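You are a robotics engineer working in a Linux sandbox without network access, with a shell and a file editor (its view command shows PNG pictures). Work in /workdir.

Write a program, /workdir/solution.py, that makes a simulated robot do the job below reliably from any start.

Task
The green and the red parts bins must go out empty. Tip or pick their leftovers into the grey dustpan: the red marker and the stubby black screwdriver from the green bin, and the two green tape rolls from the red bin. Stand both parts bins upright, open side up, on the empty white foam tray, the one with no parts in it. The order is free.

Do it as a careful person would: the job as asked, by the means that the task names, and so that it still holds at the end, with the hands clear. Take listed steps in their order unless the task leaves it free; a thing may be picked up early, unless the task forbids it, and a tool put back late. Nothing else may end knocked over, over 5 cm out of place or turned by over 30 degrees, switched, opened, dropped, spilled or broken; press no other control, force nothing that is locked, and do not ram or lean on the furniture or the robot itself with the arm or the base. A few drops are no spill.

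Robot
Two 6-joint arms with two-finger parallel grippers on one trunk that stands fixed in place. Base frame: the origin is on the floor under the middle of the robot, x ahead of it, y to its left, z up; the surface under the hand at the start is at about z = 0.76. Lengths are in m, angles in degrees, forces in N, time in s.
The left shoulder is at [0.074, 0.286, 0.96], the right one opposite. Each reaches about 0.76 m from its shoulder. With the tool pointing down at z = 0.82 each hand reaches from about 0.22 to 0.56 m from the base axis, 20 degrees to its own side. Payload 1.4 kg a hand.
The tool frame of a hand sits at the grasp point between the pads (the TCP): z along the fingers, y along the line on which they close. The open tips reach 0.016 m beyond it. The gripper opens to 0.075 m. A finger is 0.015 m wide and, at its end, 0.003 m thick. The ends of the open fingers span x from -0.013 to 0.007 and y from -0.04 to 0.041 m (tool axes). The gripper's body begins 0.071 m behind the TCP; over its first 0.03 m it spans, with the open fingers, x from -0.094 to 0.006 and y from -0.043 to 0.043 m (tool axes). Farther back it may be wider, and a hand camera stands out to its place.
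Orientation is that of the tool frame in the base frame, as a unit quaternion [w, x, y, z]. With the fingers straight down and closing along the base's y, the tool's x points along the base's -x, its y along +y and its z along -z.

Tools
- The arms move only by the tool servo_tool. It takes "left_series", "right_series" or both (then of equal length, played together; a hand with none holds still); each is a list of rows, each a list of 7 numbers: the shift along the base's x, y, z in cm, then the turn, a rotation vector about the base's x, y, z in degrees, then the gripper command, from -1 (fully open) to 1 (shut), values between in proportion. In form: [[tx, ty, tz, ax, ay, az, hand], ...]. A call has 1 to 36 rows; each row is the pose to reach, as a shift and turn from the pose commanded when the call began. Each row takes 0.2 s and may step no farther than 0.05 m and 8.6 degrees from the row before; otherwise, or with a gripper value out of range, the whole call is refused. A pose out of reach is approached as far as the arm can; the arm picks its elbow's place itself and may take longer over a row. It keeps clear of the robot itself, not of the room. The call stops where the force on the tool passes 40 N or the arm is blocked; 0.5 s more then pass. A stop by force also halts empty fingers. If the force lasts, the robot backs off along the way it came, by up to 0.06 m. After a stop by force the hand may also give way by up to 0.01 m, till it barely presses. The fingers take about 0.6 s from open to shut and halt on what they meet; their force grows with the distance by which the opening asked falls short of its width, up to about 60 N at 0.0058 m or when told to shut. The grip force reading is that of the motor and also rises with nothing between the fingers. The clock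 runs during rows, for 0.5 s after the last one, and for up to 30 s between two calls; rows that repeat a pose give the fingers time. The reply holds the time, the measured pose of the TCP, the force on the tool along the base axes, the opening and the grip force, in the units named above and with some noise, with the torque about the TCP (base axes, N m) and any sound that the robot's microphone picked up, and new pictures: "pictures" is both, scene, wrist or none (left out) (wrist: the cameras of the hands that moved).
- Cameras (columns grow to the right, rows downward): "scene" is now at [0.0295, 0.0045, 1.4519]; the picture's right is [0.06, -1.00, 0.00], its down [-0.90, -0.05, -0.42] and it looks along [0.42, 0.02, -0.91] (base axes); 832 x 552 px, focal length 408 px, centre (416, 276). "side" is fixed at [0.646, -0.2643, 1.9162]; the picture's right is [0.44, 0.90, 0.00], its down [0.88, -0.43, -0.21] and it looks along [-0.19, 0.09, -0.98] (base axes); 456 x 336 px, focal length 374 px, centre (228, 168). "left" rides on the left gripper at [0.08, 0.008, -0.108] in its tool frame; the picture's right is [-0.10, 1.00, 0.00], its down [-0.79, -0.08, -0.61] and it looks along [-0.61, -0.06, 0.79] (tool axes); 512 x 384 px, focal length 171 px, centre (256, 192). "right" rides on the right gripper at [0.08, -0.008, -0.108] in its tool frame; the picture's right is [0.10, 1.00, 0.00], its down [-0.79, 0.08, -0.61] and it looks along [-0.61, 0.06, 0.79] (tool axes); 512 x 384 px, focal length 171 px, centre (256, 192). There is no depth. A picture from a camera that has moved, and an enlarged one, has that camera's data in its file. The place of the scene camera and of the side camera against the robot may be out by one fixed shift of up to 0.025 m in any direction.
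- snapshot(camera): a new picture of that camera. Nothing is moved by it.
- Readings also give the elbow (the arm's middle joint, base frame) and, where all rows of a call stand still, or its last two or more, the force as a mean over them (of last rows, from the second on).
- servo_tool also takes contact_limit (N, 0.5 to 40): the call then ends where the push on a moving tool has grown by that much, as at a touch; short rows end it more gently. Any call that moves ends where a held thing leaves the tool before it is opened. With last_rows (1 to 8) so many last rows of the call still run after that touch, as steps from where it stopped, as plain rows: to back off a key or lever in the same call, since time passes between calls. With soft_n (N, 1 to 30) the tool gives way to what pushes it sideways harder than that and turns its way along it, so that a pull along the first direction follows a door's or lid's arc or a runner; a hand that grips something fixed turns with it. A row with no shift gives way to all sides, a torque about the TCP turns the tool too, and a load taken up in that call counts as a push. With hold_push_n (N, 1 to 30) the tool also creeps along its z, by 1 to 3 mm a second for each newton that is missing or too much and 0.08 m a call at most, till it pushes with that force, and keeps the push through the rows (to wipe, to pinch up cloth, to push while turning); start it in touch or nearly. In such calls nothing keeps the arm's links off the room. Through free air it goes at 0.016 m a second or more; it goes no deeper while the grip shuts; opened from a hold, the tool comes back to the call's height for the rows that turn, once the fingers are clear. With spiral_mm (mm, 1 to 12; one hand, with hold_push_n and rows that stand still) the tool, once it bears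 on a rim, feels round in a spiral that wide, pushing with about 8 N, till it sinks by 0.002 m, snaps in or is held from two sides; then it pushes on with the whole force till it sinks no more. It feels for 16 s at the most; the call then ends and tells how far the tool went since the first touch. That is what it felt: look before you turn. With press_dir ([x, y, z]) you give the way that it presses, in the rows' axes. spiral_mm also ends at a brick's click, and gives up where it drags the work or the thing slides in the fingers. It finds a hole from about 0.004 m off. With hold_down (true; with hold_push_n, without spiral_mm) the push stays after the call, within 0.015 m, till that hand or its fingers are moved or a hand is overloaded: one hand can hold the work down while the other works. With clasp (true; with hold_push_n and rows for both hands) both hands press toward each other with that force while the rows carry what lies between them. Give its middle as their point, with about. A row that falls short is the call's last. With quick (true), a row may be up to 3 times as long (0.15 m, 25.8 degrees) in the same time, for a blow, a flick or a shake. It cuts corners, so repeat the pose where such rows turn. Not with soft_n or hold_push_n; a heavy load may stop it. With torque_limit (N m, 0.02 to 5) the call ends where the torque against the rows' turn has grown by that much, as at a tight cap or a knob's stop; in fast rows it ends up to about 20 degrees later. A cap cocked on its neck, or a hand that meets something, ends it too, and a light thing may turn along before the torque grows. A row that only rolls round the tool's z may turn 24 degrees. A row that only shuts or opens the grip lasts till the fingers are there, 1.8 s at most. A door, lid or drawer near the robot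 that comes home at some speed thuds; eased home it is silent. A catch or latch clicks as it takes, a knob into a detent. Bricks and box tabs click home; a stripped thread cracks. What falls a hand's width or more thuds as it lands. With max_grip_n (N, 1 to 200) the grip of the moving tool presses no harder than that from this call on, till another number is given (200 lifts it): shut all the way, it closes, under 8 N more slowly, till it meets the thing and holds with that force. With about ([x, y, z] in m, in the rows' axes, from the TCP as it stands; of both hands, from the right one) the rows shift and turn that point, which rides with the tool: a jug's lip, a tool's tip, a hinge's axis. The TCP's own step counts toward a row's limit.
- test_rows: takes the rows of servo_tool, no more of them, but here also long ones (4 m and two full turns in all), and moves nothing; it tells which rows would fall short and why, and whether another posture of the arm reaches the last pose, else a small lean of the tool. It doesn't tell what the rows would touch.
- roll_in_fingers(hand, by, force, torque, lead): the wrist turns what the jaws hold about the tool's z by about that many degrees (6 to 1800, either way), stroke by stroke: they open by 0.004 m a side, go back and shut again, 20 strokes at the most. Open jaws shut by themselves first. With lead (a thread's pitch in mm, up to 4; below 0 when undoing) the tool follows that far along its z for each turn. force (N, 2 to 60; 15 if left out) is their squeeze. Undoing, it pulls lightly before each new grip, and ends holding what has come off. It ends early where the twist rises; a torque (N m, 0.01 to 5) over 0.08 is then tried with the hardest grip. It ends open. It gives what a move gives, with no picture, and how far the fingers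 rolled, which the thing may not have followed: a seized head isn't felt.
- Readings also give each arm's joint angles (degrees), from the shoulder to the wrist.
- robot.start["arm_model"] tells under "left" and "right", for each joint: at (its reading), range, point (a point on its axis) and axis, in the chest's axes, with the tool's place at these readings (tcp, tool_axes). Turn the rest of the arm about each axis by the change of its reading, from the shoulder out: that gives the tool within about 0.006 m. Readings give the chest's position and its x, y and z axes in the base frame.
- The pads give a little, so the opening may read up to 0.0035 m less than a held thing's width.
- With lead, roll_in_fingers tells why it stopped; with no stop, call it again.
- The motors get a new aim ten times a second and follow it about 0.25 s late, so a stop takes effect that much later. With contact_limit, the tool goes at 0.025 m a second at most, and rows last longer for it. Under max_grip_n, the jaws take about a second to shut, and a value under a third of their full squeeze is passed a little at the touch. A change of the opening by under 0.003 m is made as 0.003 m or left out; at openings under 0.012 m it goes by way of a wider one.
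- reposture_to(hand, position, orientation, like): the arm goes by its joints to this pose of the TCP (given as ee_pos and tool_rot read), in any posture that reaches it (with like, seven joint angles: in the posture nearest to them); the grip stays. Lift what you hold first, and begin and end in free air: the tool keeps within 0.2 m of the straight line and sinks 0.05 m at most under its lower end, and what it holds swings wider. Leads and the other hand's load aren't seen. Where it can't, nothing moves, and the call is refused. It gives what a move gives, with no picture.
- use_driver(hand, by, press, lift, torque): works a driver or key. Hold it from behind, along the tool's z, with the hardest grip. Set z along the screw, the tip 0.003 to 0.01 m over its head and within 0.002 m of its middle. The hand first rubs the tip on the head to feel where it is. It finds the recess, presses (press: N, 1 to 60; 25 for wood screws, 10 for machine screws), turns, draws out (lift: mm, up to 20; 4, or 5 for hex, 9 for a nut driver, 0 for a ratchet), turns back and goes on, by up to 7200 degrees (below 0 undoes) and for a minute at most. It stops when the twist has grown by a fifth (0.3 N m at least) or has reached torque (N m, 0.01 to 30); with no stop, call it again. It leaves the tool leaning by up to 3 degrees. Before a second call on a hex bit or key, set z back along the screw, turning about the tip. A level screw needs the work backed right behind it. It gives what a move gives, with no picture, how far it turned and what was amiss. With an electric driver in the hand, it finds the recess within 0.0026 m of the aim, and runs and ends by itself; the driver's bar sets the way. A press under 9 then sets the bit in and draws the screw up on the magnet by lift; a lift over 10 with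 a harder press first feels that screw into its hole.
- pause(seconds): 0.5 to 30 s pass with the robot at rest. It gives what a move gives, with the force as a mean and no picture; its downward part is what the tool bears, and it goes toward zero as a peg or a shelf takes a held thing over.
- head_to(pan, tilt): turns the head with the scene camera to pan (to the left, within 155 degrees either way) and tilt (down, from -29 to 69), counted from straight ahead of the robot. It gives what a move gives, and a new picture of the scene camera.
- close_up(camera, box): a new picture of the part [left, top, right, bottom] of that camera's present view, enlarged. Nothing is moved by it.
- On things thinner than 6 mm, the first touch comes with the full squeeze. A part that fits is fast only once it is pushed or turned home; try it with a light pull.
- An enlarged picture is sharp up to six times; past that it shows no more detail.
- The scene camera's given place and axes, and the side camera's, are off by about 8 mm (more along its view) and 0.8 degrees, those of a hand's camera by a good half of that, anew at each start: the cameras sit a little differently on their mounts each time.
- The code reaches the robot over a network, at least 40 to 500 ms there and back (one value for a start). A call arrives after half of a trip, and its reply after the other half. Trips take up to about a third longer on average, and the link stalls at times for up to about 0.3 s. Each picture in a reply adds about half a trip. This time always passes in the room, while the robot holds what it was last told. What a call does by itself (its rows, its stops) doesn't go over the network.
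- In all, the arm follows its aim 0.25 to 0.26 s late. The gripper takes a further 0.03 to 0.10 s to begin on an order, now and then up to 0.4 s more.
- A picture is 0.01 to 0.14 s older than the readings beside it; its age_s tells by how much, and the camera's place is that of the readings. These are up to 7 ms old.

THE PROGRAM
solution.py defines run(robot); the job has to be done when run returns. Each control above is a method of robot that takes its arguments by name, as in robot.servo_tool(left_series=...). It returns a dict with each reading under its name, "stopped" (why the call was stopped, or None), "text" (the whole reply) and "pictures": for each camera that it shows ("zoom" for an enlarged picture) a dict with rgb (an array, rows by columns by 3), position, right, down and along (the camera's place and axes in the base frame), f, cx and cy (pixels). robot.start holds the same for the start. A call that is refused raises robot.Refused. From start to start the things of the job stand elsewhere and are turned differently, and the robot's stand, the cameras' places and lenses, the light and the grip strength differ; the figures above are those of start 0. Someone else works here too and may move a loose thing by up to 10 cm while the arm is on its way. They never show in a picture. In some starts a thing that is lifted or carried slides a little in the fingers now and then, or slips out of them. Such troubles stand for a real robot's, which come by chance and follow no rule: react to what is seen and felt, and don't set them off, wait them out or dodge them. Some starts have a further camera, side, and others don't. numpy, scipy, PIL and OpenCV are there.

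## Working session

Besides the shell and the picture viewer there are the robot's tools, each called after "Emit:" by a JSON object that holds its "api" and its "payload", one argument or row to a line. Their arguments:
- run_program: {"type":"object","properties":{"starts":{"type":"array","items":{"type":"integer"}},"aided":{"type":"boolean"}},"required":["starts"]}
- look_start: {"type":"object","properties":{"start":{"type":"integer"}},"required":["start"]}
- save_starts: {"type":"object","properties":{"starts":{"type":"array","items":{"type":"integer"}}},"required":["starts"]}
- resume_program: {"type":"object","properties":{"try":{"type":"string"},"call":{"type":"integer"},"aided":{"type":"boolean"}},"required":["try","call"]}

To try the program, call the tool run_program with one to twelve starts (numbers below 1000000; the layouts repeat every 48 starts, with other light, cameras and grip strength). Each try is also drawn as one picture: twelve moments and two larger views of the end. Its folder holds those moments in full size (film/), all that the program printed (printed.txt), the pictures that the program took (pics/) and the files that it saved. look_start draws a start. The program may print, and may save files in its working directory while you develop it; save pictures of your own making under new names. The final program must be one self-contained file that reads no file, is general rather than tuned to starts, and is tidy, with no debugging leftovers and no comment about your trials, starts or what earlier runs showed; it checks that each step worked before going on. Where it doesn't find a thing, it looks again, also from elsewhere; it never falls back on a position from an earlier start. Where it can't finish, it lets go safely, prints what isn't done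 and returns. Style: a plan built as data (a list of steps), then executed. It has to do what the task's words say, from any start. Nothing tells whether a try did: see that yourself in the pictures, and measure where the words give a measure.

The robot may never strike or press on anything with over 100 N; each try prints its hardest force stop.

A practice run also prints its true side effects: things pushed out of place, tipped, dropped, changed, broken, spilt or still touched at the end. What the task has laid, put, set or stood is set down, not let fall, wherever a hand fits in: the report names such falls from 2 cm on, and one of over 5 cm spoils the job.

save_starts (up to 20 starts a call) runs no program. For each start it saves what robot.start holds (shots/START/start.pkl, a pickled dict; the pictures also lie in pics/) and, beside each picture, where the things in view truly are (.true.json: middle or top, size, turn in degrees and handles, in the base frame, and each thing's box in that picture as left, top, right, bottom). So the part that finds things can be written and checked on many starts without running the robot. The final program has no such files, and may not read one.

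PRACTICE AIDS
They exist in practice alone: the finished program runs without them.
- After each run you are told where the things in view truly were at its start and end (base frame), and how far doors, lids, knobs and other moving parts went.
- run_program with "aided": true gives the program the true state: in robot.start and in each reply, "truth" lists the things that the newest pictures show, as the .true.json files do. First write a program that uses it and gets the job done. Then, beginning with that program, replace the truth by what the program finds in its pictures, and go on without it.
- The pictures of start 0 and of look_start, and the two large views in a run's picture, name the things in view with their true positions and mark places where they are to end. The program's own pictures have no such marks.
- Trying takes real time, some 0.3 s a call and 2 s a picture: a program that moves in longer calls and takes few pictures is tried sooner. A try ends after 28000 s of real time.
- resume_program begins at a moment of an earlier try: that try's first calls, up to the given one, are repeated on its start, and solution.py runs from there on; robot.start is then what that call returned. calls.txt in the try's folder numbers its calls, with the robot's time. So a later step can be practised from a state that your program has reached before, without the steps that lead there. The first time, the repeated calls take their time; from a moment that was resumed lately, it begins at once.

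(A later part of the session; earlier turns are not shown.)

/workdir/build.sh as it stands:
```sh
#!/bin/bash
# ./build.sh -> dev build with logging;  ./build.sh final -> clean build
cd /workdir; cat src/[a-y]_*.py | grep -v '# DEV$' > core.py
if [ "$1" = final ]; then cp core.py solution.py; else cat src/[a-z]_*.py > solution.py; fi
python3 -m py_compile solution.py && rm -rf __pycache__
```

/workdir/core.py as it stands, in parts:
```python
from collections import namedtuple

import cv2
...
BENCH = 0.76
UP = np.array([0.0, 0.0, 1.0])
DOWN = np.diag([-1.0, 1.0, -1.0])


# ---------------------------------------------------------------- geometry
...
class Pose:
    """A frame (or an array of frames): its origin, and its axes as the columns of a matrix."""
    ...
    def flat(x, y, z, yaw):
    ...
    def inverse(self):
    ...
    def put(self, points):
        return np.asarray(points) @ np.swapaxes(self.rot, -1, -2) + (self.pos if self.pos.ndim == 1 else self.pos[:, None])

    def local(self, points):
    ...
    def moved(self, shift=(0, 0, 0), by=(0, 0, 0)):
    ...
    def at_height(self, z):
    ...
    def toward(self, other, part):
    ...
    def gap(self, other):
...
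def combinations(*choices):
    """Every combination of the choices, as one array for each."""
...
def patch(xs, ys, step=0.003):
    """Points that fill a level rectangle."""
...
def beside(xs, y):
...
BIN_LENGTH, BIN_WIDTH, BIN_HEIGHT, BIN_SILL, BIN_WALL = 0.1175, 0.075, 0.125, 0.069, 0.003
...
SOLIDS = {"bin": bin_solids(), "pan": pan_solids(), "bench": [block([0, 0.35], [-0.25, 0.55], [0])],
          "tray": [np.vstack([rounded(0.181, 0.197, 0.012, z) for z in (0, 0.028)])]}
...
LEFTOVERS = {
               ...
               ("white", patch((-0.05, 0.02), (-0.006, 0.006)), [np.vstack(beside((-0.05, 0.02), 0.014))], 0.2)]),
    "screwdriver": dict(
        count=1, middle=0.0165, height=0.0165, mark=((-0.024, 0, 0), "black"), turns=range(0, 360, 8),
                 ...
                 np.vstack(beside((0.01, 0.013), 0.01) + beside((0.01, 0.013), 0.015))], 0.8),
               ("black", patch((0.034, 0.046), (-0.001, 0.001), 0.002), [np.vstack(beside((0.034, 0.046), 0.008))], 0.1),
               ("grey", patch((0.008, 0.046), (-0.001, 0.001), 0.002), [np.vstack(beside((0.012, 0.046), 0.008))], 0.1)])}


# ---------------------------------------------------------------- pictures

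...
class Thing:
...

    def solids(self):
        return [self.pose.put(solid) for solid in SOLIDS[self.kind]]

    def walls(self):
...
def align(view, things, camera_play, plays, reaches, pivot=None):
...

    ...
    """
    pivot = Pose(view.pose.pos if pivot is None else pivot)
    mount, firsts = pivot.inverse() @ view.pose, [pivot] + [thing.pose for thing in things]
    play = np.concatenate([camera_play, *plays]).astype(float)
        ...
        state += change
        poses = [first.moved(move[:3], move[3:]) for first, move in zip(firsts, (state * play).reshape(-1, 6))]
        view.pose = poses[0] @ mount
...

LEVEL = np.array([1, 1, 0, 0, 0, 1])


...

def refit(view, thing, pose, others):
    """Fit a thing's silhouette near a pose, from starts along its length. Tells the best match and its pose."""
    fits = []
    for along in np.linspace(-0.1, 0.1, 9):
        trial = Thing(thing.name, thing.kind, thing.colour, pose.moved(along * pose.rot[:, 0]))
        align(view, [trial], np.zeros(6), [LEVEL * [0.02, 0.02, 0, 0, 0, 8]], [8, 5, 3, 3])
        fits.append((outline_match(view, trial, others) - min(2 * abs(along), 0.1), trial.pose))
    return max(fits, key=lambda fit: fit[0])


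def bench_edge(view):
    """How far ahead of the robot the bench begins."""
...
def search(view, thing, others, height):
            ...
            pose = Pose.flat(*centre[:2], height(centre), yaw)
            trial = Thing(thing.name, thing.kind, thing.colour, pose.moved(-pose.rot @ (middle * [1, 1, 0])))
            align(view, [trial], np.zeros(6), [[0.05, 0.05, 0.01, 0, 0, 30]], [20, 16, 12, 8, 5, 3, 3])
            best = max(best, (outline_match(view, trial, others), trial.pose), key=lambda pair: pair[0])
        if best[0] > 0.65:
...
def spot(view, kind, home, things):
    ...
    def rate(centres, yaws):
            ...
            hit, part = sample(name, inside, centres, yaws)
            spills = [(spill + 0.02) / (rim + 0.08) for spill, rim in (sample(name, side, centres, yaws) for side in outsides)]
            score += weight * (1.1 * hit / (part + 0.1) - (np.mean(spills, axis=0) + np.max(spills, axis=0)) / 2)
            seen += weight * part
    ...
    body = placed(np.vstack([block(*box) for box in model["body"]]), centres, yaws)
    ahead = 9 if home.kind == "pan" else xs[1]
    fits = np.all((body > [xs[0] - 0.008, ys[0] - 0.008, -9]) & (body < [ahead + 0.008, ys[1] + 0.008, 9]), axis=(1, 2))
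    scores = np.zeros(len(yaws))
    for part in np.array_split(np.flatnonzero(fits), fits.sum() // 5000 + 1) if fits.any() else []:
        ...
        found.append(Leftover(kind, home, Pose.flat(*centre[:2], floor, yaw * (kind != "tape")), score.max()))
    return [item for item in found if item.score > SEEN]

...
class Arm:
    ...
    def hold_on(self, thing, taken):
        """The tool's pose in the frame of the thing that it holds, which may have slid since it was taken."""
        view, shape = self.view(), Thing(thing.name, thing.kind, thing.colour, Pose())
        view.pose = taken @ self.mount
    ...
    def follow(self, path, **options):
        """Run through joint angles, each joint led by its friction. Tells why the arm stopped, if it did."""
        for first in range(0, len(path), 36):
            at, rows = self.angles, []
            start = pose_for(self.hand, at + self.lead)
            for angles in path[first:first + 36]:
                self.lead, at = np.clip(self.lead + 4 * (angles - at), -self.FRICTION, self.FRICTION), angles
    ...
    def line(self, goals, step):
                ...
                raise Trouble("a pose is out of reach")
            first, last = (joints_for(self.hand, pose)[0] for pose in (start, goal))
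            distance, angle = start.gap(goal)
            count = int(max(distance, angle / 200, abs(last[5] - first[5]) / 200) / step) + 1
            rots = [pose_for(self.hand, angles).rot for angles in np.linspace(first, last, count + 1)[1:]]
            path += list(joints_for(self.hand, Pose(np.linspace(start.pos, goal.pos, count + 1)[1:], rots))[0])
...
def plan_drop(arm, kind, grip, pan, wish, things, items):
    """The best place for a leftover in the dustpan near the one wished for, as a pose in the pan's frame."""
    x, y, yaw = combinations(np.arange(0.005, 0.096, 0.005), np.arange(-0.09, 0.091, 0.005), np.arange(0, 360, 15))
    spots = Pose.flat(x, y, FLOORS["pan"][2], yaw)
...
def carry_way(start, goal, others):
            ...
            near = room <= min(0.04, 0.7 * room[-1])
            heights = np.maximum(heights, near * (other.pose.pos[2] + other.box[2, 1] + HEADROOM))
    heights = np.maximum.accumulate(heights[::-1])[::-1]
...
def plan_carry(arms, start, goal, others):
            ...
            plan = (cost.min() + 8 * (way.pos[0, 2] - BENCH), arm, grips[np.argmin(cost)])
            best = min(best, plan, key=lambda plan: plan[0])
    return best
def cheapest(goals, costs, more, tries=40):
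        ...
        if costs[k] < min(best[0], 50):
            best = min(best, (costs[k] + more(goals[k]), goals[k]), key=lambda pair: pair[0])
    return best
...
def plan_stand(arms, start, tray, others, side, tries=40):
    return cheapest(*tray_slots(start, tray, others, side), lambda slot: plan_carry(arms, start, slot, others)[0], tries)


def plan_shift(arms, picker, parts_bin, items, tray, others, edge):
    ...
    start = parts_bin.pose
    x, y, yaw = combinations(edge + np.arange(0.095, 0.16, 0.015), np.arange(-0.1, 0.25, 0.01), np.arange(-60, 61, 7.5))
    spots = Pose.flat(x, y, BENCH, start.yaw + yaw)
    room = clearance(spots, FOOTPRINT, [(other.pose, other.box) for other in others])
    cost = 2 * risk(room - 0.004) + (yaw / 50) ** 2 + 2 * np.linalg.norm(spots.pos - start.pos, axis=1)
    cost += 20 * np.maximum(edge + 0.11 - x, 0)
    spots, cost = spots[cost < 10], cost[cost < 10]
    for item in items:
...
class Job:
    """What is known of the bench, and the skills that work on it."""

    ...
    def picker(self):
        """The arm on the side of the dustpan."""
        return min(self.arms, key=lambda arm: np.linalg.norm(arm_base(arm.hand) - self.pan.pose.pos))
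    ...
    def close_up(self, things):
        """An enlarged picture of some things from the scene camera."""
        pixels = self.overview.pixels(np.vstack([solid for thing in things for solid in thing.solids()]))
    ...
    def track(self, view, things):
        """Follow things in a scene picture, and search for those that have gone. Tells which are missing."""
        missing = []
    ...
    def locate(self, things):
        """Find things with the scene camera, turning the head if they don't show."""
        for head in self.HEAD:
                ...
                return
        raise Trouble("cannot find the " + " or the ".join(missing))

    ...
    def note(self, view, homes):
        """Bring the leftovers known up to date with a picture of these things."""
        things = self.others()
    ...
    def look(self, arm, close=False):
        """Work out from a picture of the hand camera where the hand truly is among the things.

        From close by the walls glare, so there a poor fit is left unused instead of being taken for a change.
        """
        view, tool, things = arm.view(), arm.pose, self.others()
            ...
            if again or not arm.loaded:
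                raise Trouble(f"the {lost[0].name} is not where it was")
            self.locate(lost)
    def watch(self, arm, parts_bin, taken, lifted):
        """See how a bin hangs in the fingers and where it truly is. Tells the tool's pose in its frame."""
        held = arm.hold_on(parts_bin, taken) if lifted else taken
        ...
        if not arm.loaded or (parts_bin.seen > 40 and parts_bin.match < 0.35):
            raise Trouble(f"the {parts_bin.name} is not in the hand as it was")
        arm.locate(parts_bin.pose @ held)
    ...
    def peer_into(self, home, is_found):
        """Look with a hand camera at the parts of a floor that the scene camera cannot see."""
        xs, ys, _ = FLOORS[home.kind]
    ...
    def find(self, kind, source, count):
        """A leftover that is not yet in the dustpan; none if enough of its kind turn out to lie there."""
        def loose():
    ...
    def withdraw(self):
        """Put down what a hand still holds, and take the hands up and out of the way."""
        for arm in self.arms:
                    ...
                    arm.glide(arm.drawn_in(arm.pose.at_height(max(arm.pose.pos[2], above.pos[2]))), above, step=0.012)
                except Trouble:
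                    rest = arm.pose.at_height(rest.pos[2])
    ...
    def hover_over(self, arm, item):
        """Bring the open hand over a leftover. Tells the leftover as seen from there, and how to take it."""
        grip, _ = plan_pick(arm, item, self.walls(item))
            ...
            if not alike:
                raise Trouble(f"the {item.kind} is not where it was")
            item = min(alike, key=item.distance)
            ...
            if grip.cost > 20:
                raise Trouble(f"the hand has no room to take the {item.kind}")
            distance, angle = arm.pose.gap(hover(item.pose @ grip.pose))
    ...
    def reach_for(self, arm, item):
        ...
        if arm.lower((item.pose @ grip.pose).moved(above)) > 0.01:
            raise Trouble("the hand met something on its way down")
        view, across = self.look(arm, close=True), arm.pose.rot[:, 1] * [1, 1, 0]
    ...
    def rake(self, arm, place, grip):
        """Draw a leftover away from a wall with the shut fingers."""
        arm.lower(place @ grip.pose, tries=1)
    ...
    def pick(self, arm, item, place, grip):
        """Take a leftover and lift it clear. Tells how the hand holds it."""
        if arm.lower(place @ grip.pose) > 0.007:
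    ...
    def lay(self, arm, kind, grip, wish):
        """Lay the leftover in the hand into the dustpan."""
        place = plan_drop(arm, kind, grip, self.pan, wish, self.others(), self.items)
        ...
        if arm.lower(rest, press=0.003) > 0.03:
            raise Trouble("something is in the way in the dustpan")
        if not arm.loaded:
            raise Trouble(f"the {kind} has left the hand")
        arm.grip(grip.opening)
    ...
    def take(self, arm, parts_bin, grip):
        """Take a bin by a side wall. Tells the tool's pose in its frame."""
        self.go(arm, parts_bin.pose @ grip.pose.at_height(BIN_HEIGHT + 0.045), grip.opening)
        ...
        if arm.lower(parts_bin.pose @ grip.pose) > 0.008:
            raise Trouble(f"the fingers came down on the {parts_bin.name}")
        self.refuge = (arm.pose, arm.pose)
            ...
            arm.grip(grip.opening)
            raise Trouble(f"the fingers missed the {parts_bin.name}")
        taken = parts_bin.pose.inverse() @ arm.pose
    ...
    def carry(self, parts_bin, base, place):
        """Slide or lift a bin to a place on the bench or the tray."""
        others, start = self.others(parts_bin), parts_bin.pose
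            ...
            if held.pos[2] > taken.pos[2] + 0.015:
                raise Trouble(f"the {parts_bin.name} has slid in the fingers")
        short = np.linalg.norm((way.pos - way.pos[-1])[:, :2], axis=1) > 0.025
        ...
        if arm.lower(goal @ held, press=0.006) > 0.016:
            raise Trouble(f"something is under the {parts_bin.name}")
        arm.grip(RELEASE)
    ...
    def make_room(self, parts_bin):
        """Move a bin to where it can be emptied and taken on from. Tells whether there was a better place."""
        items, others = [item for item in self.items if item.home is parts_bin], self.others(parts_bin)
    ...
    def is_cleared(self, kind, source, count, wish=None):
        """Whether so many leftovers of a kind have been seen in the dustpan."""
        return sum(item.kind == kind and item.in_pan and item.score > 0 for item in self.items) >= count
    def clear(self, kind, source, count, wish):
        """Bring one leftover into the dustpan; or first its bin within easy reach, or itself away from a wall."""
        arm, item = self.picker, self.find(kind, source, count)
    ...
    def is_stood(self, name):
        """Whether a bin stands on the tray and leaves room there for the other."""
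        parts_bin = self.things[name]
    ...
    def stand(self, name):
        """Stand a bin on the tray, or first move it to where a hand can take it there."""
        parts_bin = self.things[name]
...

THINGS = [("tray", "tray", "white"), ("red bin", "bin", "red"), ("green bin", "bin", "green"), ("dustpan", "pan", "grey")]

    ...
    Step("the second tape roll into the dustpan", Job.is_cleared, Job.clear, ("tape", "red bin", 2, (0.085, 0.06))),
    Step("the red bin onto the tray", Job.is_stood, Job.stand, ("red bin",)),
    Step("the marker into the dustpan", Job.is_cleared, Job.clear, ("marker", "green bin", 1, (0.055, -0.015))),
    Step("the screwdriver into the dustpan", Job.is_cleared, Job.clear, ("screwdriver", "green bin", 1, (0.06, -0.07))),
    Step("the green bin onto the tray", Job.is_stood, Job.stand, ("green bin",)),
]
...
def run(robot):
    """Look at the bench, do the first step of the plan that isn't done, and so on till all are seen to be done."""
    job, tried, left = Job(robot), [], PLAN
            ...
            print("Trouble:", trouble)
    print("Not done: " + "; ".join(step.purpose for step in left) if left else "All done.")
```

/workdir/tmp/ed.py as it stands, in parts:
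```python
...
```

```bash
cd /workdir/tmp; cat > e4.py <<'EOF'
from ed import *
between(B,'''def refit(''','''def bench_edge''','''def refit(view, thing, pose, others):
    """Fit a thing's silhouette near a pose, trying places along its length and a bin both ways round: match, pose."""
    fits = []
    for along, flip in zip(*combinations(np.linspace(-0.1, 0.1, 9), [0, 180] if thing.kind == "bin" else [0])):
        trial = thing.copy_at(pose.moved(along * pose.rot[:, 0], flip * UP))
        align(view, [trial], np.zeros(6), [level_play(0.02, 8)], [8, 5, 3, 3])
        fits.append((outline_match(view, trial, others) - min(2 * abs(along), 0.1) - 0.02 * (flip > 0), trial.pose))
    return max(fits, key=first)


''')
sub(B,'''LEVEL = np.array([1, 1, 0, 0, 0, 1])
''','''def level_play(shift, yaw):
    """The play of a thing that stands on a level top."""
    return [shift, shift, 0, 0, 0, yaw]
''')
sub(B,'''    def solids(self):
        return [self.pose.put(solid) for solid in SOLIDS[self.kind]]
''','''    def copy_at(self, pose):
        return Thing(self.name, self.kind, self.colour, pose)

    @property
    def top(self):
        return self.pose.pos[2] + self.box[2, 1]

    def solids(self):
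        return [self.pose.put(solid) for solid in SOLIDS[self.kind]]
''')
sub(B,'''            trial = Thing(thing.name, thing.kind, thing.colour, pose.moved(-pose.rot @ (middle * [1, 1, 0])))''',
'''            trial = thing.copy_at(pose.moved(-pose.rot @ (middle * [1, 1, 0])))''')
sub(B,'''trial.pose), key=lambda pair: pair[0])''','''trial.pose), key=first)''')
sub(B,'''    mount, firsts = pivot.inverse() @ view.pose, [pivot] + [thing.pose for thing in things]''','''    mount, priors = pivot.inverse() @ view.pose, [pivot] + [thing.pose for thing in things]''')
sub(B,'''[first.moved(move[:3], move[3:]) for first, move in zip(firsts, ''','''[prior.moved(move[:3], move[3:]) for prior, move in zip(priors, ''')
sub(B,'''            spills = [(spill + 0.02) / (rim + 0.08) for spill, rim in (sample(name, side, centres, yaws) for side in outsides)]
''','''            around = [sample(name, outside, centres, yaws) for outside in outsides]
            spills = [(spill + 0.02) / (rim + 0.08) for spill, rim in around]
''')
sub(B,'''    ahead = 9 if home.kind == "pan" else xs[1]
    fits = np.all((body > [xs[0] - 0.008, ys[0] - 0.008, -9]) & (body < [ahead + 0.008, ys[1] + 0.008, 9]), axis=(1, 2))
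''','''    low, high = np.array([xs[0], ys[0]]), np.array([np.inf if home.kind == "pan" else xs[1], ys[1]])
    fits = np.all((body[..., :2] > low - 0.008) & (body[..., :2] < high + 0.008), axis=(1, 2))
''')
sub(B,'''    return [item for item in found if item.score > SEEN]''','''    return [item for item in found if item.score > SEEN + 0.08 * (home.kind == "bench")]''')
sub(A,'''from collections import namedtuple
''','''"""Empty the red and the green parts bin into the dustpan, and stand both bins on the empty foam tray.

The things are found by fitting their shapes to the pictures. The arm beside the dustpan picks the leftovers out;
the bins are taken by a side wall. The plan at the end lists the steps, and a new look checks each of them.
"""
from collections import namedtuple
from operator import itemgetter
''')
sub(A,'''DOWN = np.diag([-1.0, 1.0, -1.0])
''','''DOWN = np.diag([-1.0, 1.0, -1.0])
first = itemgetter(0)
''')
sub(A,'''        return np.asarray(points) @ np.swapaxes(self.rot, -1, -2) + (self.pos if self.pos.ndim == 1 else self.pos[:, None])
''','''        origin = self.pos if self.pos.ndim == 1 else self.pos[:, None]
        return np.asarray(points) @ np.swapaxes(self.rot, -1, -2) + origin
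''')
sub(A,'''               ("black", patch((0.034, 0.046), (-0.001, 0.001), 0.002), [np.vstack(beside((0.034, 0.046), 0.008))], 0.1),
               ("grey", patch((0.008, 0.046), (-0.001, 0.001), 0.002), [np.vstack(beside((0.012, 0.046), 0.008))], 0.1)])}''',
'''               ("black", patch((0.034, 0.046), (-0.001, 0.001), 0.002),
                [np.vstack(beside((0.034, 0.046), 0.008))], 0.1),
               ("grey", patch((0.008, 0.046), (-0.001, 0.001), 0.002),
                [np.vstack(beside((0.012, 0.046), 0.008))], 0.1)])}''')
sub(K,'''        view, shape = self.view(), Thing(thing.name, thing.kind, thing.colour, Pose())''','''        view, shape = self.view(), thing.copy_at(Pose())''')
sub(K,'''        for first in range(0, len(path), 36):''','''        for done in range(0, len(path), 36):''')
sub(K,'''path[first:first + 36]''','''path[done:done + 36]''')
sub(K,'''            first, last = (joints_for(self.hand, pose)[0] for pose in (start, goal))
            distance, angle = start.gap(goal)
            count = int(max(distance, angle / 200, abs(last[5] - first[5]) / 200) / step) + 1
            rots = [pose_for(self.hand, angles).rot for angles in np.linspace(first, last, count + 1)[1:]]''',
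'''            before, after = (joints_for(self.hand, pose)[0] for pose in (start, goal))
            distance, angle = start.gap(goal)
            count = int(max(distance, angle / 200, abs(after[5] - before[5]) / 200) / step) + 1
            rots = [pose_for(self.hand, angles).rot for angles in np.linspace(before, after, count + 1)[1:]]''')
sub(P,'''np.arange(0.005, 0.096, 0.005), np.arange(-0.09, 0.091, 0.005)''','''np.arange(0.005, 0.081, 0.005), np.arange(-0.09, 0.091, 0.005)''')
sub(P,'''            heights = np.maximum(heights, near * (other.pose.pos[2] + other.box[2, 1] + HEADROOM))''','''            heights = np.maximum(heights, near * (other.top + HEADROOM))''')
sub(P,'''best = min(best, plan, key=lambda plan: plan[0])''','''best = min(best, plan, key=first)''')
sub(P,'''goals[k]), key=lambda pair: pair[0])''','''goals[k]), key=first)''')
sub(P,'''    return cheapest(*tray_slots(start, tray, others, side), lambda slot: plan_carry(arms, start, slot, others)[0], tries)
''','''    """The best place on the tray for a bin: cost, pose."""
    slots, costs = tray_slots(start, tray, others, side)
    return cheapest(slots, costs, lambda slot: plan_carry(arms, start, slot, others)[0], tries)
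''')
sub(P,'''    x, y, yaw = combinations(edge + np.arange(0.095, 0.16, 0.015), np.arange(-0.1, 0.25, 0.01), np.arange(-60, 61, 7.5))
    spots = Pose.flat(x, y, BENCH, start.yaw + yaw)''','''    x, y, yaw = combinations(np.arange(0.095, 0.16, 0.015), np.arange(-0.1, 0.25, 0.01), np.arange(-60, 61, 7.5))
    spots = Pose.flat(edge + x, y, BENCH, start.yaw + yaw)''')
sub(P,'''    cost += 20 * np.maximum(edge + 0.11 - x, 0)
    spots, cost = spots[cost < 10], cost[cost < 10]''','''    cost += 20 * np.maximum(0.11 - x, 0)
    keep = cost < cost.min() + 10
    spots, cost = spots[keep], cost[keep]''')
EOF
python3 e4.py; cat > ../src/e_job.py <<'EOF'


# ---------------------------------------------------------------- the job

class Job:
    """What is known of the bench, and the skills that work on it."""

    HEAD = [(0, 58), (12, 62), (-12, 52)]

    def __init__(self, robot):
        self.robot, self.arms = robot, [Arm(robot, hand) for hand in SIDE]
        self.things = {name: Thing(name, kind, colour) for name, kind, colour in THINGS}
        self.pan, self.tray, self.bench = self.things["dustpan"], self.things["tray"], Thing("bench", "bench", "bench")
        self.bins = [thing for thing in self.things.values() if thing.kind == "bin"]
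        self.items, self.refuge = [], None
        self.head, self.overview, self.scene_fix, self.gains = None, None, None, None

    def others(self, thing=None):
        return [other for other in self.things.values() if other is not thing and other.pose is not None]

    def walls(self, but=None):
        return walls_of([thing for thing in self.others() + self.items if thing is not but])

    @property
    def picker(self):
        """The arm on the side of the dustpan."""
        return min(self.arms, key=lambda arm: np.linalg.norm(arm_base(arm.hand) - self.pan.pose.pos))

    def level_under(self, thing, point):
        on_tray = thing.kind == "bin" and self.tray.pose is not None and self.tray.holds(point)
        return BENCH + FLOORS["tray"][2] * on_tray

    # ---- seeing

    def scene_view(self, reply):
        picture = reply["pictures"].get("zoom") or reply["pictures"]["scene"]
        if self.gains is None:
            self.gains = white_balance(picture["rgb"])
        view = View(picture, self.gains)
        view.pose = view.pose @ (self.scene_fix or Pose())
        view.hidden = view.cover([solid for arm in self.arms for solid in arm.solids()], int(0.02 * view.f))
        return view

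    def close_up(self, things):
        """An enlarged picture of some things from the scene camera."""
        pixels = self.overview.pixels(np.vstack([solid for thing in things for solid in thing.solids()]))
        low, high = np.maximum(pixels.min(0) - 25, 0), np.minimum(pixels.max(0) + 25, self.overview.shape[::-1])
        return self.scene_view(self.robot.close_up(camera="scene", box=[*map(int, low), *map(int, high)]))

    def track(self, view, things):
        """Follow things in a scene picture, and search for those that have gone. Tells which are missing."""
        missing = []
        for thing in things:
            others = self.others(thing)
            score, pose = (0, None) if thing.pose is None else refit(view, thing, thing.pose, others)
            if score < 0.6:
                found = search(view, thing, others, lambda point: self.level_under(thing, point))
                score, pose = max((score, pose), refit(view, thing, found, others), key=first)
                DEV.say("   search", thing.name, round(score, 2))  # DEV
            if score > 0.4:
                thing.pose = pose.at_height(self.level_under(thing, pose.pos))
            else:
                missing.append(thing.name)
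        return missing

    def locate(self, things):
        """Find things with the scene camera, turning the head if they don't show."""
        for head in self.HEAD:
            turned, self.head = head != self.head, head
            reply = self.robot.head_to(pan=head[0], tilt=head[1]) if turned else self.robot.snapshot(camera="scene")
            self.overview = self.scene_view(reply)
            missing = self.track(self.overview, things)
            if not missing:
                return
        raise Trouble("cannot find the " + " or the ".join(missing))

    def survey(self):
        """Find all the things, and the leftovers that the scene camera sees. The first survey corrects that camera."""
        self.locate(self.things.values())
        view, given, plays = self.overview, self.overview.pose, [level_play(0.05, 10)] * len(THINGS)
        if self.scene_fix is None:
            align(view, self.others(), [0.015] * 3 + [0.8] * 3, plays, [8, 5, 3, 3, 3])
            self.scene_fix, self.bench.pose = given.inverse() @ view.pose, Pose([bench_edge(view), 0, BENCH])
            self.track(view, self.bins)
        align(view, self.others(), np.zeros(6), plays, [8, 5, 3, 3, 3])
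        DEV.seen("survey", self, view)  # DEV
        homes = [self.pan] + [thing for thing in self.bins if not self.tray.holds(thing.pose.pos)]
        self.note(self.close_up(homes), homes)

    def note(self, view, homes):
        """Bring the leftovers known up to date with a picture of these things."""
        things = self.others()
        found = [item for home in homes for kind in LEFTOVERS for item in spot(view, kind, home, things)
                 if home is not self.bench or not any(thing.holds(item.pose.pos) for thing in things)]
        unseen = [old for old in self.items
                  if old.home not in homes or old.score < SEEN or old.part_shown(view, things) < 0.7]
        self.items = []
        for item in sorted(found + unseen, key=lambda item: -item.score * (1 if item in found else 0.5)):
            alike = [other for other in self.items if other.kind == item.kind]
            if len(alike) < LEFTOVERS[item.kind]["count"] and all(item.distance(other) > 0.045 for other in alike):
                self.items.append(item)
        DEV.noted(self, view, homes, found)  # DEV

    def look(self, arm, close=False):
        """Work out from a picture of the hand camera where the hand truly is among the things.

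        From close by the walls glare, so there a poor fit is left unused instead of being taken for a change.
        """
        view, tool, things = arm.view(), arm.pose, self.others()
        for again in (False, True):
            priors = [thing.pose for thing in things]
            align(view, things, arm.doubt, [level_play(0.002, 0.5)] * len(things), [30, 24, 18, 12, 8, 5], tool.pos)
            align(view, things, arm.doubt / 3, [level_play(0.003, 1)] * len(things), [8, 5, 3, 3, 3], tool.pos)
            DEV.seen("look", self, view, arm, tool, view.pose @ arm.mount.inverse())  # DEV
            lost = [thing for thing in things if thing.seen > 40 and thing.match < (0.6 if close else 0.35)]
            if not lost:
                arm.locate(view.pose @ arm.mount.inverse())
                return view
            view.pose = tool @ arm.mount
            for thing, pose in zip(things, priors):
                thing.pose = pose
            if close:
                return view
            if again or not arm.loaded:
                raise Trouble(f"the {lost[0].name} is not where it was")
            self.locate(lost)

    def watch(self, arm, parts_bin, taken, lifted):
        """See how a bin hangs in the fingers and where it truly is. Tells the tool's pose in its frame."""
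        held = arm.hold_on(parts_bin, taken) if lifted else taken
        parts_bin.pose, things = arm.pose @ held.inverse(), self.others()
        play = [0.015, 0.015, 0.006, 4, 4, 4] if lifted else level_play(0.015, 4)
        plays = [play if thing is parts_bin else level_play(0.004, 1) for thing in things]
        view = self.close_up([parts_bin, self.tray])
        align(view, things, np.zeros(6), plays, [36, 28, 20, 14, 8, 5, 3, 3])
        DEV.seen("watch", self, view, arm, arm.pose, parts_bin.pose @ held)  # DEV
        if not arm.loaded or (parts_bin.seen > 40 and parts_bin.match < 0.35):
            raise Trouble(f"the {parts_bin.name} is not in the hand as it was")
        arm.locate(parts_bin.pose @ held)
        lost = [thing for thing in self.others(parts_bin) if thing.seen > 60 and thing.match < 0.35]
        if lost:
            self.locate(lost)
        return held

    def peer_into(self, home, is_found):
        """Look with a hand camera at the parts of a floor that the scene camera cannot see."""
        xs, ys, _ = FLOORS[home.kind]
        points = home.pose.put(patch(np.add(xs, [0.025, -0.025]), np.add(ys, [0.025, -0.025]), 0.02) + UP * 0.02)
        if home is self.bench:
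            points = points[[not any(thing.holds(point, -0.02) for thing in self.others()) for point in points]]
        hidden = ~in_sight(self.overview.pose.pos[None], points, self.walls())[0]
        weights = np.where(hidden, 1.0, 0.001 if home is self.bench else 0.2)
        for _ in range(2):
            views = [(*plan_view(arm, points, weights, self.walls()), arm) for arm in self.arms]
            worth, pose, shown, arm = max(views, key=lambda view: view[0] * (1.3 if view[3] is self.picker else 1))
            if worth < 1 or is_found():
                return
            self.go(arm, pose, arm.WIDEST)
            self.note(self.look(arm), [home])
            weights = weights * ~shown + 1e-3

    def find(self, step):
        """A leftover that is not yet in the dustpan; none if enough of its kind turn out to lie there."""
        def loose():
            return [item for item in self.items if item.kind == step.kind and not item.in_pan]

        def is_found():
            return loose() or self.is_cleared(step)

        source, laid = self.things[step.bin], [item for item in self.items if item.kind == step.kind and not item.score]
        homes = [self.pan, source] if laid else [source, self.pan]
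        for home in homes + [self.bench] + [thing for thing in self.bins if thing is not source]:
            if not is_found() and home is self.bench:
                self.withdraw()
                self.note(self.close_up([home]), [home])
            if not is_found():
                self.peer_into(home, is_found)
        if not is_found():
            if not laid:
                raise Trouble(f"cannot find the {step.kind}")
            print(f"The {step.kind} shows nowhere else, so it counts as lying where it was laid in the dustpan.")
            laid[0].score = SEEN / 2
        return max(loose(), key=lambda item: item.score + (item.home is source), default=None)

    # ---- moving

    def go(self, arm, pose, opening):
        for other in self.arms:
            if other is not arm:
                other.park()
        arm.travel(pose, opening)

    def withdraw(self):
        """Put down what a hand still holds, and take the hands up and out of the way."""
        for arm in self.arms:
            if arm.loaded:
                above, rest = self.refuge
                try:
                    arm.glide(arm.drawn_in(arm.pose.at_height(max(arm.pose.pos[2], above.pos[2]))), above, step=0.012)
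                except Trouble:
                    rest = arm.pose.at_height(rest.pos[2])
                arm.lower(rest)
            if arm.opening == 0 and arm.width > 0.0012:
                arm.grip(arm.width + 0.014)
            near = [thing for thing in self.others() if np.linalg.norm(thing.pose.pos - arm.pose.pos) < 0.3]
            top = max([thing.top for thing in near], default=BENCH + BIN_HEIGHT)
            way = arm.pose.toward(hover(arm.pose, top), np.linspace(0, 1, 12))
            way = way[arm.margin(way) > 0.05]
            if len(way.pos) and way.pos[-1, 2] > arm.pose.pos[2] + 0.01:
                arm.glide(way[-1], step=0.015)
            arm.park()

    def hover_over(self, arm, item):
        """Bring the open hand over a leftover. Tells the leftover as seen from there, and how to take it."""
        grip, _ = plan_pick(arm, item, self.walls(item))
        self.go(arm, arm.drawn_in(hover(item.pose @ grip.pose)), grip.opening)
        for _ in range(4):
            self.note(self.look(arm), [item.home])
            alike = [new for new in self.items if new.kind == item.kind and new.home is item.home and not new.in_pan]
            if not alike:
                raise Trouble(f"the {item.kind} is not where it was")
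            item = min(alike, key=item.distance)
            grip, _ = plan_pick(arm, item, self.walls(item), arm.pose)
            DEV.say("   pick", item.kind, round(grip.cost, 1), grip.opening, grip.stroke)  # DEV
            if grip.cost > 20:
                raise Trouble(f"the hand has no room to take the {item.kind}")
            distance, angle = arm.pose.gap(hover(item.pose @ grip.pose))
            arm.opening = grip.opening
            arm.settle(hover(item.pose @ grip.pose))
            if distance < 0.012 and angle < 6:
                break
        return item, grip

    def reach_for(self, arm, item):
        """Bring the fingers down to just above a leftover. Tells where it lies and how to take it."""
        item, grip = self.hover_over(arm, item)
        self.items.remove(item)
        above = UP * (2 * LEFTOVERS[item.kind]["middle"] + 0.011)
        if arm.lower((item.pose @ grip.pose).moved(above)) > 0.01:
            raise Trouble("the hand met something on its way down")
        view, across = self.look(arm, close=True), arm.pose.rot[:, 1] * [1, 1, 0]
        seen = [new.pose.pos - item.pose.pos for new in spot(view, item.kind, item.home, self.others())]
        offsets = [offset @ across for offset in seen if np.linalg.norm(offset) < 0.04 and abs(offset @ across) < 0.01]
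        DEV.say("   close", np.round(offsets, 4), round(item.part_shown(view, self.others()), 2))  # DEV
        if seen and not offsets and item.part_shown(view, self.others()) > 0.6:
            raise Trouble(f"the {item.kind} is not where it was")
        place = item.pose.moved(across * offsets[0]) if offsets and not grip.stroke else item.pose
        arm.settle((place @ grip.pose).moved(above), 0.005)
        return place, grip

    @staticmethod
    def rake(arm, place, grip):
        """Draw a leftover away from a wall with the shut fingers."""
        arm.lower(place @ grip.pose, tries=1)
        end = (place @ grip.pose).moved(grip.stroke * place.rot[:, 1])
        arm.follow(arm.line([end.at_height(max(end.pos[2], arm.pose.pos[2] - 0.005))], 0.004), contact_limit=20)

    def pick(self, arm, kind, place, grip):
        """Take a leftover and lift it clear. Tells how the hand holds it."""
        if arm.lower(place @ grip.pose) > 0.007:
            raise Trouble(f"the fingers came down on the {kind}")
        self.refuge = (hover(arm.pose), arm.pose)
        arm.grip(0, 25)
        DEV.say("   width", arm.width)  # DEV
        if abs(arm.width - grip.width) > 0.006:
            arm.grip(grip.opening)
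            raise Trouble(f"the fingers missed the {kind}")
        held = place.inverse() @ arm.pose
        held = held.moved(held.rot[:, 1] * ((grip.pose.pos - held.pos) @ held.rot[:, 1]))
        arm.glide(arm.drawn_in(hover(arm.pose)), step=0.012)
        return Grips(held, min(grip.width + 0.014, arm.WIDEST), grip.width, 0)

    def lay(self, arm, kind, grip, wish):
        """Lay the leftover in the hand into the dustpan."""
        place = plan_drop(arm, kind, grip, self.pan, wish, self.others(), self.items)
        arm.glide(arm.drawn_in(hover(self.pan.pose @ place @ grip.pose)))
        for move, height in ((arm.glide, 0.07), (arm.settle, 0.055)):
            planned = self.pan.pose
            self.look(arm)
            if self.pan.pose.gap(planned)[0] > 0.015:
                place = plan_drop(arm, kind, grip, self.pan, wish, self.others(), self.items)
            rest = self.pan.pose @ place @ grip.pose
            self.refuge = (rest.moved(UP * 0.07), rest)
            move(rest.moved(UP * height))
        if arm.lower(rest, press=0.003) > 0.03:
            raise Trouble("something is in the way in the dustpan")
        if not arm.loaded:
            raise Trouble(f"the {kind} has left the hand")
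        arm.grip(grip.opening)
        self.items.append(Leftover(kind, self.pan, place, 0))

    def take(self, arm, parts_bin, grip):
        """Take a bin by a side wall. Tells the tool's pose in its frame."""
        self.go(arm, parts_bin.pose @ grip.pose.at_height(BIN_HEIGHT + 0.045), grip.opening)
        for attempt in range(3):
            self.look(arm)
            above = parts_bin.pose @ grip.pose.at_height(BIN_HEIGHT + 0.028)
            distance = arm.pose.gap(above)[0]
            arm.settle(above)
            if attempt and distance < 0.006:
                break
        if arm.lower(parts_bin.pose @ grip.pose) > 0.008:
            raise Trouble(f"the fingers came down on the {parts_bin.name}")
        view = self.scene_view(self.robot.snapshot(camera="scene"))
        score, pose = refit(view, parts_bin, parts_bin.pose, self.others(parts_bin))
        DEV.say("   recheck", round(score, 2), round(pose.gap(parts_bin.pose)[0], 3))  # DEV
        if score > 0.5 and pose.gap(parts_bin.pose)[0] > 0.02:
            raise Trouble(f"the {parts_bin.name} is not where it was")
        self.refuge = (arm.pose, arm.pose)
        arm.grip(0)
        DEV.say("   width", arm.width)  # DEV
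        if not arm.loaded or arm.width > grip.width + 0.004:
            arm.grip(grip.opening)
            raise Trouble(f"the fingers missed the {parts_bin.name}")
        taken = parts_bin.pose.inverse() @ arm.pose
        taken.pos[1] = grip.pose.pos[1]
        return taken

    def lift(self, arm, parts_bin, taken, above):
        """Lift a bin straight up and check that the fingers still have a good hold. Tells how they hold it."""
        start = parts_bin.pose
        self.refuge = (arm.drawn_in(above @ taken), arm.pose)
        arm.glide(self.refuge[0], step=0.012)
        held = self.watch(arm, parts_bin, taken, True)
        self.refuge = (arm.drawn_in(above @ held), start @ held)
        if held.pos[2] > taken.pos[2] + 0.018:
            raise Trouble(f"the {parts_bin.name} has slid in the fingers")
        return held

    def carry(self, parts_bin, base, place):
        """Slide or lift a bin to a place on the bench or the tray."""
        others = self.others(parts_bin)
        cost, arm, grip = plan_carry(self.arms, parts_bin.pose, base.pose @ place, others)
        if cost > 20:
            raise Trouble(f"no hand can move the {parts_bin.name}")
        DEV.say("   carry", parts_bin.name, round(cost, 1), arm.hand, grip.pose.pos, grip.opening, place.pos, round(place.yaw), "tilt", round(180 - grip.pose.tilt))  # DEV
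        taken = self.take(arm, parts_bin, grip)
        way = carry_way(parts_bin.pose, base.pose @ place, others)
        lifted = way.pos[0, 2] > BENCH + 0.01
        held = self.lift(arm, parts_bin, taken, way[0]) if lifted else taken
        short = np.flatnonzero(np.linalg.norm((way.pos - way.pos[-1])[:, :2], axis=1) > 0.025)
        if len(short):
            arm.glide(*[arm.drawn_in(way[k] @ held) for k in short], step=0.03)
            held = self.watch(arm, parts_bin, taken, lifted)
        for _ in range(3):
            above = (base.pose @ place).at_height(way.pos[-1, 2])
            arm.settle(above @ held, 0.008)
            held = self.watch(arm, parts_bin, taken, lifted)
            distance, angle = parts_bin.pose.gap(above)
            if distance < 0.007 and angle < 2.5:
                break
        goal = base.pose @ place
        self.refuge = (above @ held, goal @ held)
        if above.pos[2] > goal.pos[2] + 0.02:
            arm.settle(goal.moved(UP * 0.016) @ held, 0.005)
        if arm.lower(goal @ held, press=0.006) > 0.016:
            raise Trouble(f"something is under the {parts_bin.name}")
        arm.grip(RELEASE)
        parts_bin.pose = goal

    def make_room(self, parts_bin):
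        """Move a bin to where it can be emptied and taken on from. Tells whether there was a better place."""
        items, others = [item for item in self.items if item.home is parts_bin], self.others(parts_bin)
        _, goal = plan_shift(self.arms, self.picker, parts_bin, items, self.tray, others, self.bench.pose.pos[0])
        if goal is None or np.all(np.less(goal.gap(parts_bin.pose), [0.015, 7])):
            return False
        self.carry(parts_bin, self.bench, self.bench.pose.inverse() @ goal)
        return True

    # ---- the steps

    def is_cleared(self, step):
        """Whether so many leftovers of a kind have been seen in the dustpan."""
        return sum(item.kind == step.kind and item.in_pan and item.score > 0 for item in self.items) >= step.count

    def clear(self, step):
        """Bring one leftover into the dustpan; or first its bin within easy reach, or itself away from a wall."""
        arm, item = self.picker, self.find(step)
        if item is None:
            return
        _, stretch = plan_pick(arm, item, self.walls(item))
        if stretch > 0.7 and item.home.kind == "bin" and self.make_room(item.home):
            return
        place, grip = self.reach_for(arm, item)
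        if grip.stroke:
            self.rake(arm, place, grip)
        else:
            self.lay(arm, step.kind, self.pick(arm, step.kind, place, grip), step.wish)

    def is_stood(self, step):
        """Whether a bin stands on the tray and leaves room there for the other."""
        parts_bin = self.things[step.bin]
        stood = [thing for thing in self.bins
                 if all(self.tray.holds(point, -0.003) for point in thing.pose.put(FOOTPRINT * 0.97))]
        return stood == self.bins or (parts_bin in stood and tray_slots(parts_bin.pose, self.tray, stood, 0)[1].min() < 10)

    def stand(self, step):
        """Stand a bin on the tray, or first move it to where a hand can take it there."""
        parts_bin = self.things[step.bin]
        if any(item.home is parts_bin for item in self.items):
            raise Trouble(f"the {step.bin} is not empty")
        cost, slot = plan_stand(self.arms, parts_bin.pose, self.tray, self.others(parts_bin), SIDE[self.picker.hand])
        if cost > 4 and self.make_room(parts_bin):
            return
        if cost > 20:
            raise Trouble(f"no hand can take the {step.bin} to the tray")
        self.carry(parts_bin, self.tray, self.tray.pose.inverse() @ slot)


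# ---------------------------------------------------------------- the plan

THINGS = [("tray", "tray", "white"), ("red bin", "bin", "red"), ("green bin", "bin", "green"),
          ("dustpan", "pan", "grey")]

# Each step has its check, its skill and its bin. For a leftover it also has the kind, how many of that kind are in
# the dustpan afterwards, and the place wished for in the dustpan's frame.
Step = namedtuple("Step", "purpose is_done act bin kind count wish", defaults=(None, 0, None))
PLAN = [
    Step("a tape roll into the dustpan", Job.is_cleared, Job.clear, "red bin", "tape", 1, (0.015, 0.07)),
    Step("the other tape roll into the dustpan", Job.is_cleared, Job.clear, "red bin", "tape", 2, (0.075, 0.03)),
    Step("the red bin onto the tray", Job.is_stood, Job.stand, "red bin"),
    Step("the marker into the dustpan", Job.is_cleared, Job.clear, "green bin", "marker", 1, (0.045, -0.03)),
    Step("the screwdriver into the dustpan", Job.is_cleared, Job.clear, "green bin", "screwdriver", 1, (0.05, -0.075)),
    Step("the green bin onto the tray", Job.is_stood, Job.stand, "green bin"),
]
MOST_TRIES, MOST_ROUNDS = 7, 45


def run(robot):
    """Look at the bench, do the first step of the plan that isn't done, and so on till all are seen to be done."""
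    job, tried, left = Job(robot), [], PLAN
    for rounds in range(MOST_ROUNDS + 1):
        try:
            job.withdraw()
            job.survey()
            left = [step for step in PLAN if not step.is_done(job, step)]
            step = next((step for step in left if tried.count(step) < MOST_TRIES), None)
            if step is None or rounds == MOST_ROUNDS:
                break
            tried.append(step)
            print("Next:", step.purpose)
            step.act(job, step)
        except (Trouble, robot.Refused) as trouble:
            print("Trouble:", trouble)
    print("Not done: " + "; ".join(step.purpose for step in left) if left else "All done.")
EOF
cd ..; ./build.sh; awk 'length>120{print FILENAME": "FNR": "length}' core.py; grep -n "LEVEL\|first\b" core.py | cut -c1-140; python3 - <<'EOF'
import pickle,glob,numpy as np
for s in range(30):
    d=pickle.load(open(f'/workdir/shots/{s}/start.pkl','rb')); print(s,np.round(d['left_ee_pos'][:2],3),np.round(d['right_ee_pos'][:2],3),end=' | ')
EOF
```

```text
core.py: 483: 121
core.py: 1455: 123
16:first = itemgetter(0)
431:    return max(fits, key=first)
460:            best = max(best, (outline_match(view, trial, others), trial.pose), key=first)
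1005:            best = min(best, plan, key=first)
1014:            best = min(best, (costs[k] + more(goals[k]), goals[k]), key=first)
1019:    """Places for a bin on the tray, the first one at the far side, and their costs."""
1129:                score, pose = max((score, pose), refit(view, thing, found, others), key=first)
1148:        """Find all the things, and the leftovers that the scene camera sees. The first survey corrects that camera."""
1437:        """Bring one leftover into the dustpan; or first its bin within easy reach, or itself away from a wall."""
1458:        """Stand a bin on the tray, or first move it to where a hand can take it there."""
1490:    """Look at the bench, do the first step of the plan that isn't done, and so on till all are seen to be done."""
0 [0.267 0.059] [ 0.291 -0.265] | 1 [0.258 0.084] [ 0.28 -0.18] | 2 [0.257 0.093] [ 0.276 -0.188] | 3 [0.262 0.078] [ 0.301 -0.153] | 4 [0.264 0.058] [ 0.291 -0.165] | 5 [0.262 0.07 ] [ 0.282 -0.176] | 6 [0.304 0.14 ] [ 0.299 -0.143] | 7 [0.257 0.086] [ 0.293 -0.158] | 8 [0.267 0.062] [ 0.316 -0.235] | 9 [0.266 0.063] [ 0.312 -0.24 ] | 10 [0.271 0.037] [ 0.287 -0.168] | 11 [0.264 0.059] [ 0.291 -0.162] | 12 [0.268 0.052] [ 0.313 -0.24 ] | 13 [0.253 0.102] [ 0.298 -0.156] | 14 [0.261 0.076] [ 0.286 -0.171] | 15 [0.251 0.107] [ 0.304 -0.135] | 16 [0.26  0.085] [ 0.322 -0.227] | 17 [0.257 0.088] [ 0.286 -0.172] | 18 [0.257 0.095] [ 0.255 -0.468] | 19 [0.259 0.09 ] [ 0.257 -0.094] | 20 [0.262 0.073] [ 0.289 -0.166] | 21 [0.259 0.083] [ 0.299 -0.147] | 22 [0.269 0.052] [ 0.287 -0.171] | 23 [0.267 0.059] [ 0.276 -0.188] | 24 [0.3   0.144] [ 0.297 -0.15 ] | 25 [0.258 0.092] [ 0.3   -0.145] | 26 [0.268 0.053] [ 0.298 -0.158] | 27 [0.264 0.067] [ 0.28 -0.18] | 28 [0.254 0.104] [ 0.29  -0.163] | 29 [0.269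 0.058] [ 0.317 -0.235] | 
```

```bash
cd /workdir; python3 - <<'EOF'
import sys; sys.path.insert(0,'tmp')
from ed import *
sub(J,'''        return stood == self.bins or (parts_bin in stood and tray_slots(parts_bin.pose, self.tray, stood, 0)[1].min() < 10)
''','''        if stood != [parts_bin]:
            return parts_bin in stood
        return tray_slots(parts_bin.pose, self.tray, stood, 0)[1].min() < 10
''')
EOF
sed -n 483p core.py; cat > tmp/chaos.py <<'EOF'


# ---- practice-only fault injection
def chaos(events):
    import types
    todo = list(events)
    def due(*key):
        for e in todo:
            if e[:len(key)] == key:
                todo.remove(e); print('CHAOS', e); return e
    _clear, _lay, _take, _lift, _watch = Job.clear, Job.lay, Job.take, Job.lift, Job.watch

    def clear(self, step):
        item = self.find(step)
        if item is not None and item.home.kind == 'bin' and plan_pick(self.picker, item, self.walls(item))[1] <= 0.7:
            e = due('push', step.kind)
            if e:
                g = globals(); old = g['leftover_grips']; oldmax = builtins.max
                def lg(hand, item, walls):
                    g['max'] = lambda *a, **k: e[2] if a[0] == (1, -1) else oldmax(*a, **k)
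                    r = rakes(hand, item, walls); del g['max']; r.stroke = e[2] * e[3]; r.cost = r.cost - r.cost.min()
                    return [r]
                g['leftover_grips'] = lg
                try:
                    place, grip = self.reach_for(self.picker, item); self.rake(self.picker, place, grip)
                finally:
                    g['leftover_grips'] = old
                return
        return _clear(self, step)

    def let_go(arm):
        arm.opening = min(arm.width + .02, .075); arm.order([np.zeros(6)] * 3); arm.grip(0)
        raise Trouble('(chaos) the held thing left the tool')

    def lay(self, arm, kind, grip, wish):
        e = due('drop', kind)
        if e:
            place = plan_drop(arm, kind, grip, self.pan, wish, self.others(), self.items)
            arm.glide(arm.pose.toward(arm.drawn_in(hover(self.pan.pose @ place @ grip.pose)), e[2])); let_go(arm)
        e = due('pan', kind)
        if e: self.pan.pose = self.pan.pose.moved([*e[2], 0], [0, 0, e[3]])
        return _lay(self, arm, kind, grip, wish)

    def take(self, arm, parts_bin, grip):
        e = due('bin', parts_bin.name)
        if e: parts_bin.pose = parts_bin.pose.moved([*e[2], 0], [0, 0, e[3]])
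        e = due('late', parts_bin.name)
        if e:
            def lower(goal, **k):
                del arm.lower
                parts_bin.pose = parts_bin.pose.moved(e[2] * parts_bin.pose.rot[:, 0])
                arm.settle(parts_bin.pose @ grip.pose.at_height(BIN_HEIGHT + 0.028))
                return arm.lower(parts_bin.pose @ grip.pose)
            arm.lower = lower
        return _take(self, arm, parts_bin, grip)

    def lift(self, arm, parts_bin, taken, above):
        e = due('fall', parts_bin.name)
        if e: arm.glide(arm.pose.moved(UP * e[2]), step=.012); let_go(arm)
        held = _lift(self, arm, parts_bin, taken, above)
        e = due('tray', parts_bin.name)
        if e: self.tray.pose = self.tray.pose.moved([*e[2], 0], [0, 0, e[3]])
        return held

    def watch(self, arm, parts_bin, taken, lifted):
        if lifted and self.tray.holds(arm.pose.pos, -.05) and due('falltray', parts_bin.name): let_go(arm)
        return _watch(self, arm, parts_bin, taken, lifted)
    Job.clear, Job.lay, Job.take, Job.lift, Job.watch = clear, lay, take, lift, watch
    PLAN[:] = [s._replace(act=clear) if s.act is _clear else s for s in PLAN]


_run2 = run


def run(robot):
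    at = np.r_[robot.start['left_ee_pos'][:2], robot.start['right_ee_pos'][:2]]
    chaos(min(SCENES, key=lambda s: np.linalg.norm(at - s[0]))[1])
    _run2(robot)
EOF
cat > mk.py <<'EOF'
import pickle,sys,subprocess
S=eval(open('/workdir/tmp/scenes.txt').read()); out=[]
for s,ev in S.items():
    d=pickle.load(open(f'/workdir/shots/{s%48}/start.pkl','rb')); out.append((list(d['left_ee_pos'][:2])+list(d['right_ee_pos'][:2]),ev))
subprocess.run('/workdir/build.sh')
open('/workdir/solution.py','a').write(open('/workdir/tmp/chaos.py').read()+'\nSCENES = '+repr(out)+'\n')
EOF
mv mk.py tmp/; cat > tmp/scenes.txt <<'EOF'
{0:[('push','marker',1,.066),('push','tape',1,.05)],
 3:[('push','screwdriver',1,.05),('push','marker',-1,.066)],
 6:[('drop','tape',.5),('drop','marker',.5)],
 8:[('drop','screwdriver',.55),('drop','tape',.35)],
 13:[('late','red bin',.06),('bin','green bin',(.03,.04),10)],
 15:[('pan','tape',(.04,-.05),0),('tray','red bin',(.03,-.06),0),('pan','marker',(-.05,.06),12)],
 16:[('fall','red bin',.04),('falltray','green bin')],
 18:[('push','screwdriver',-1,.05),('late','green bin',-.06),('drop','marker',.7)]}
EOF
python3 tmp/mk.py; python3 -m py_compile solution.py
```

```text
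    """A leftover, the thing that it lies on or in, its pose in that thing's frame, and how clearly it was seen there."""
```

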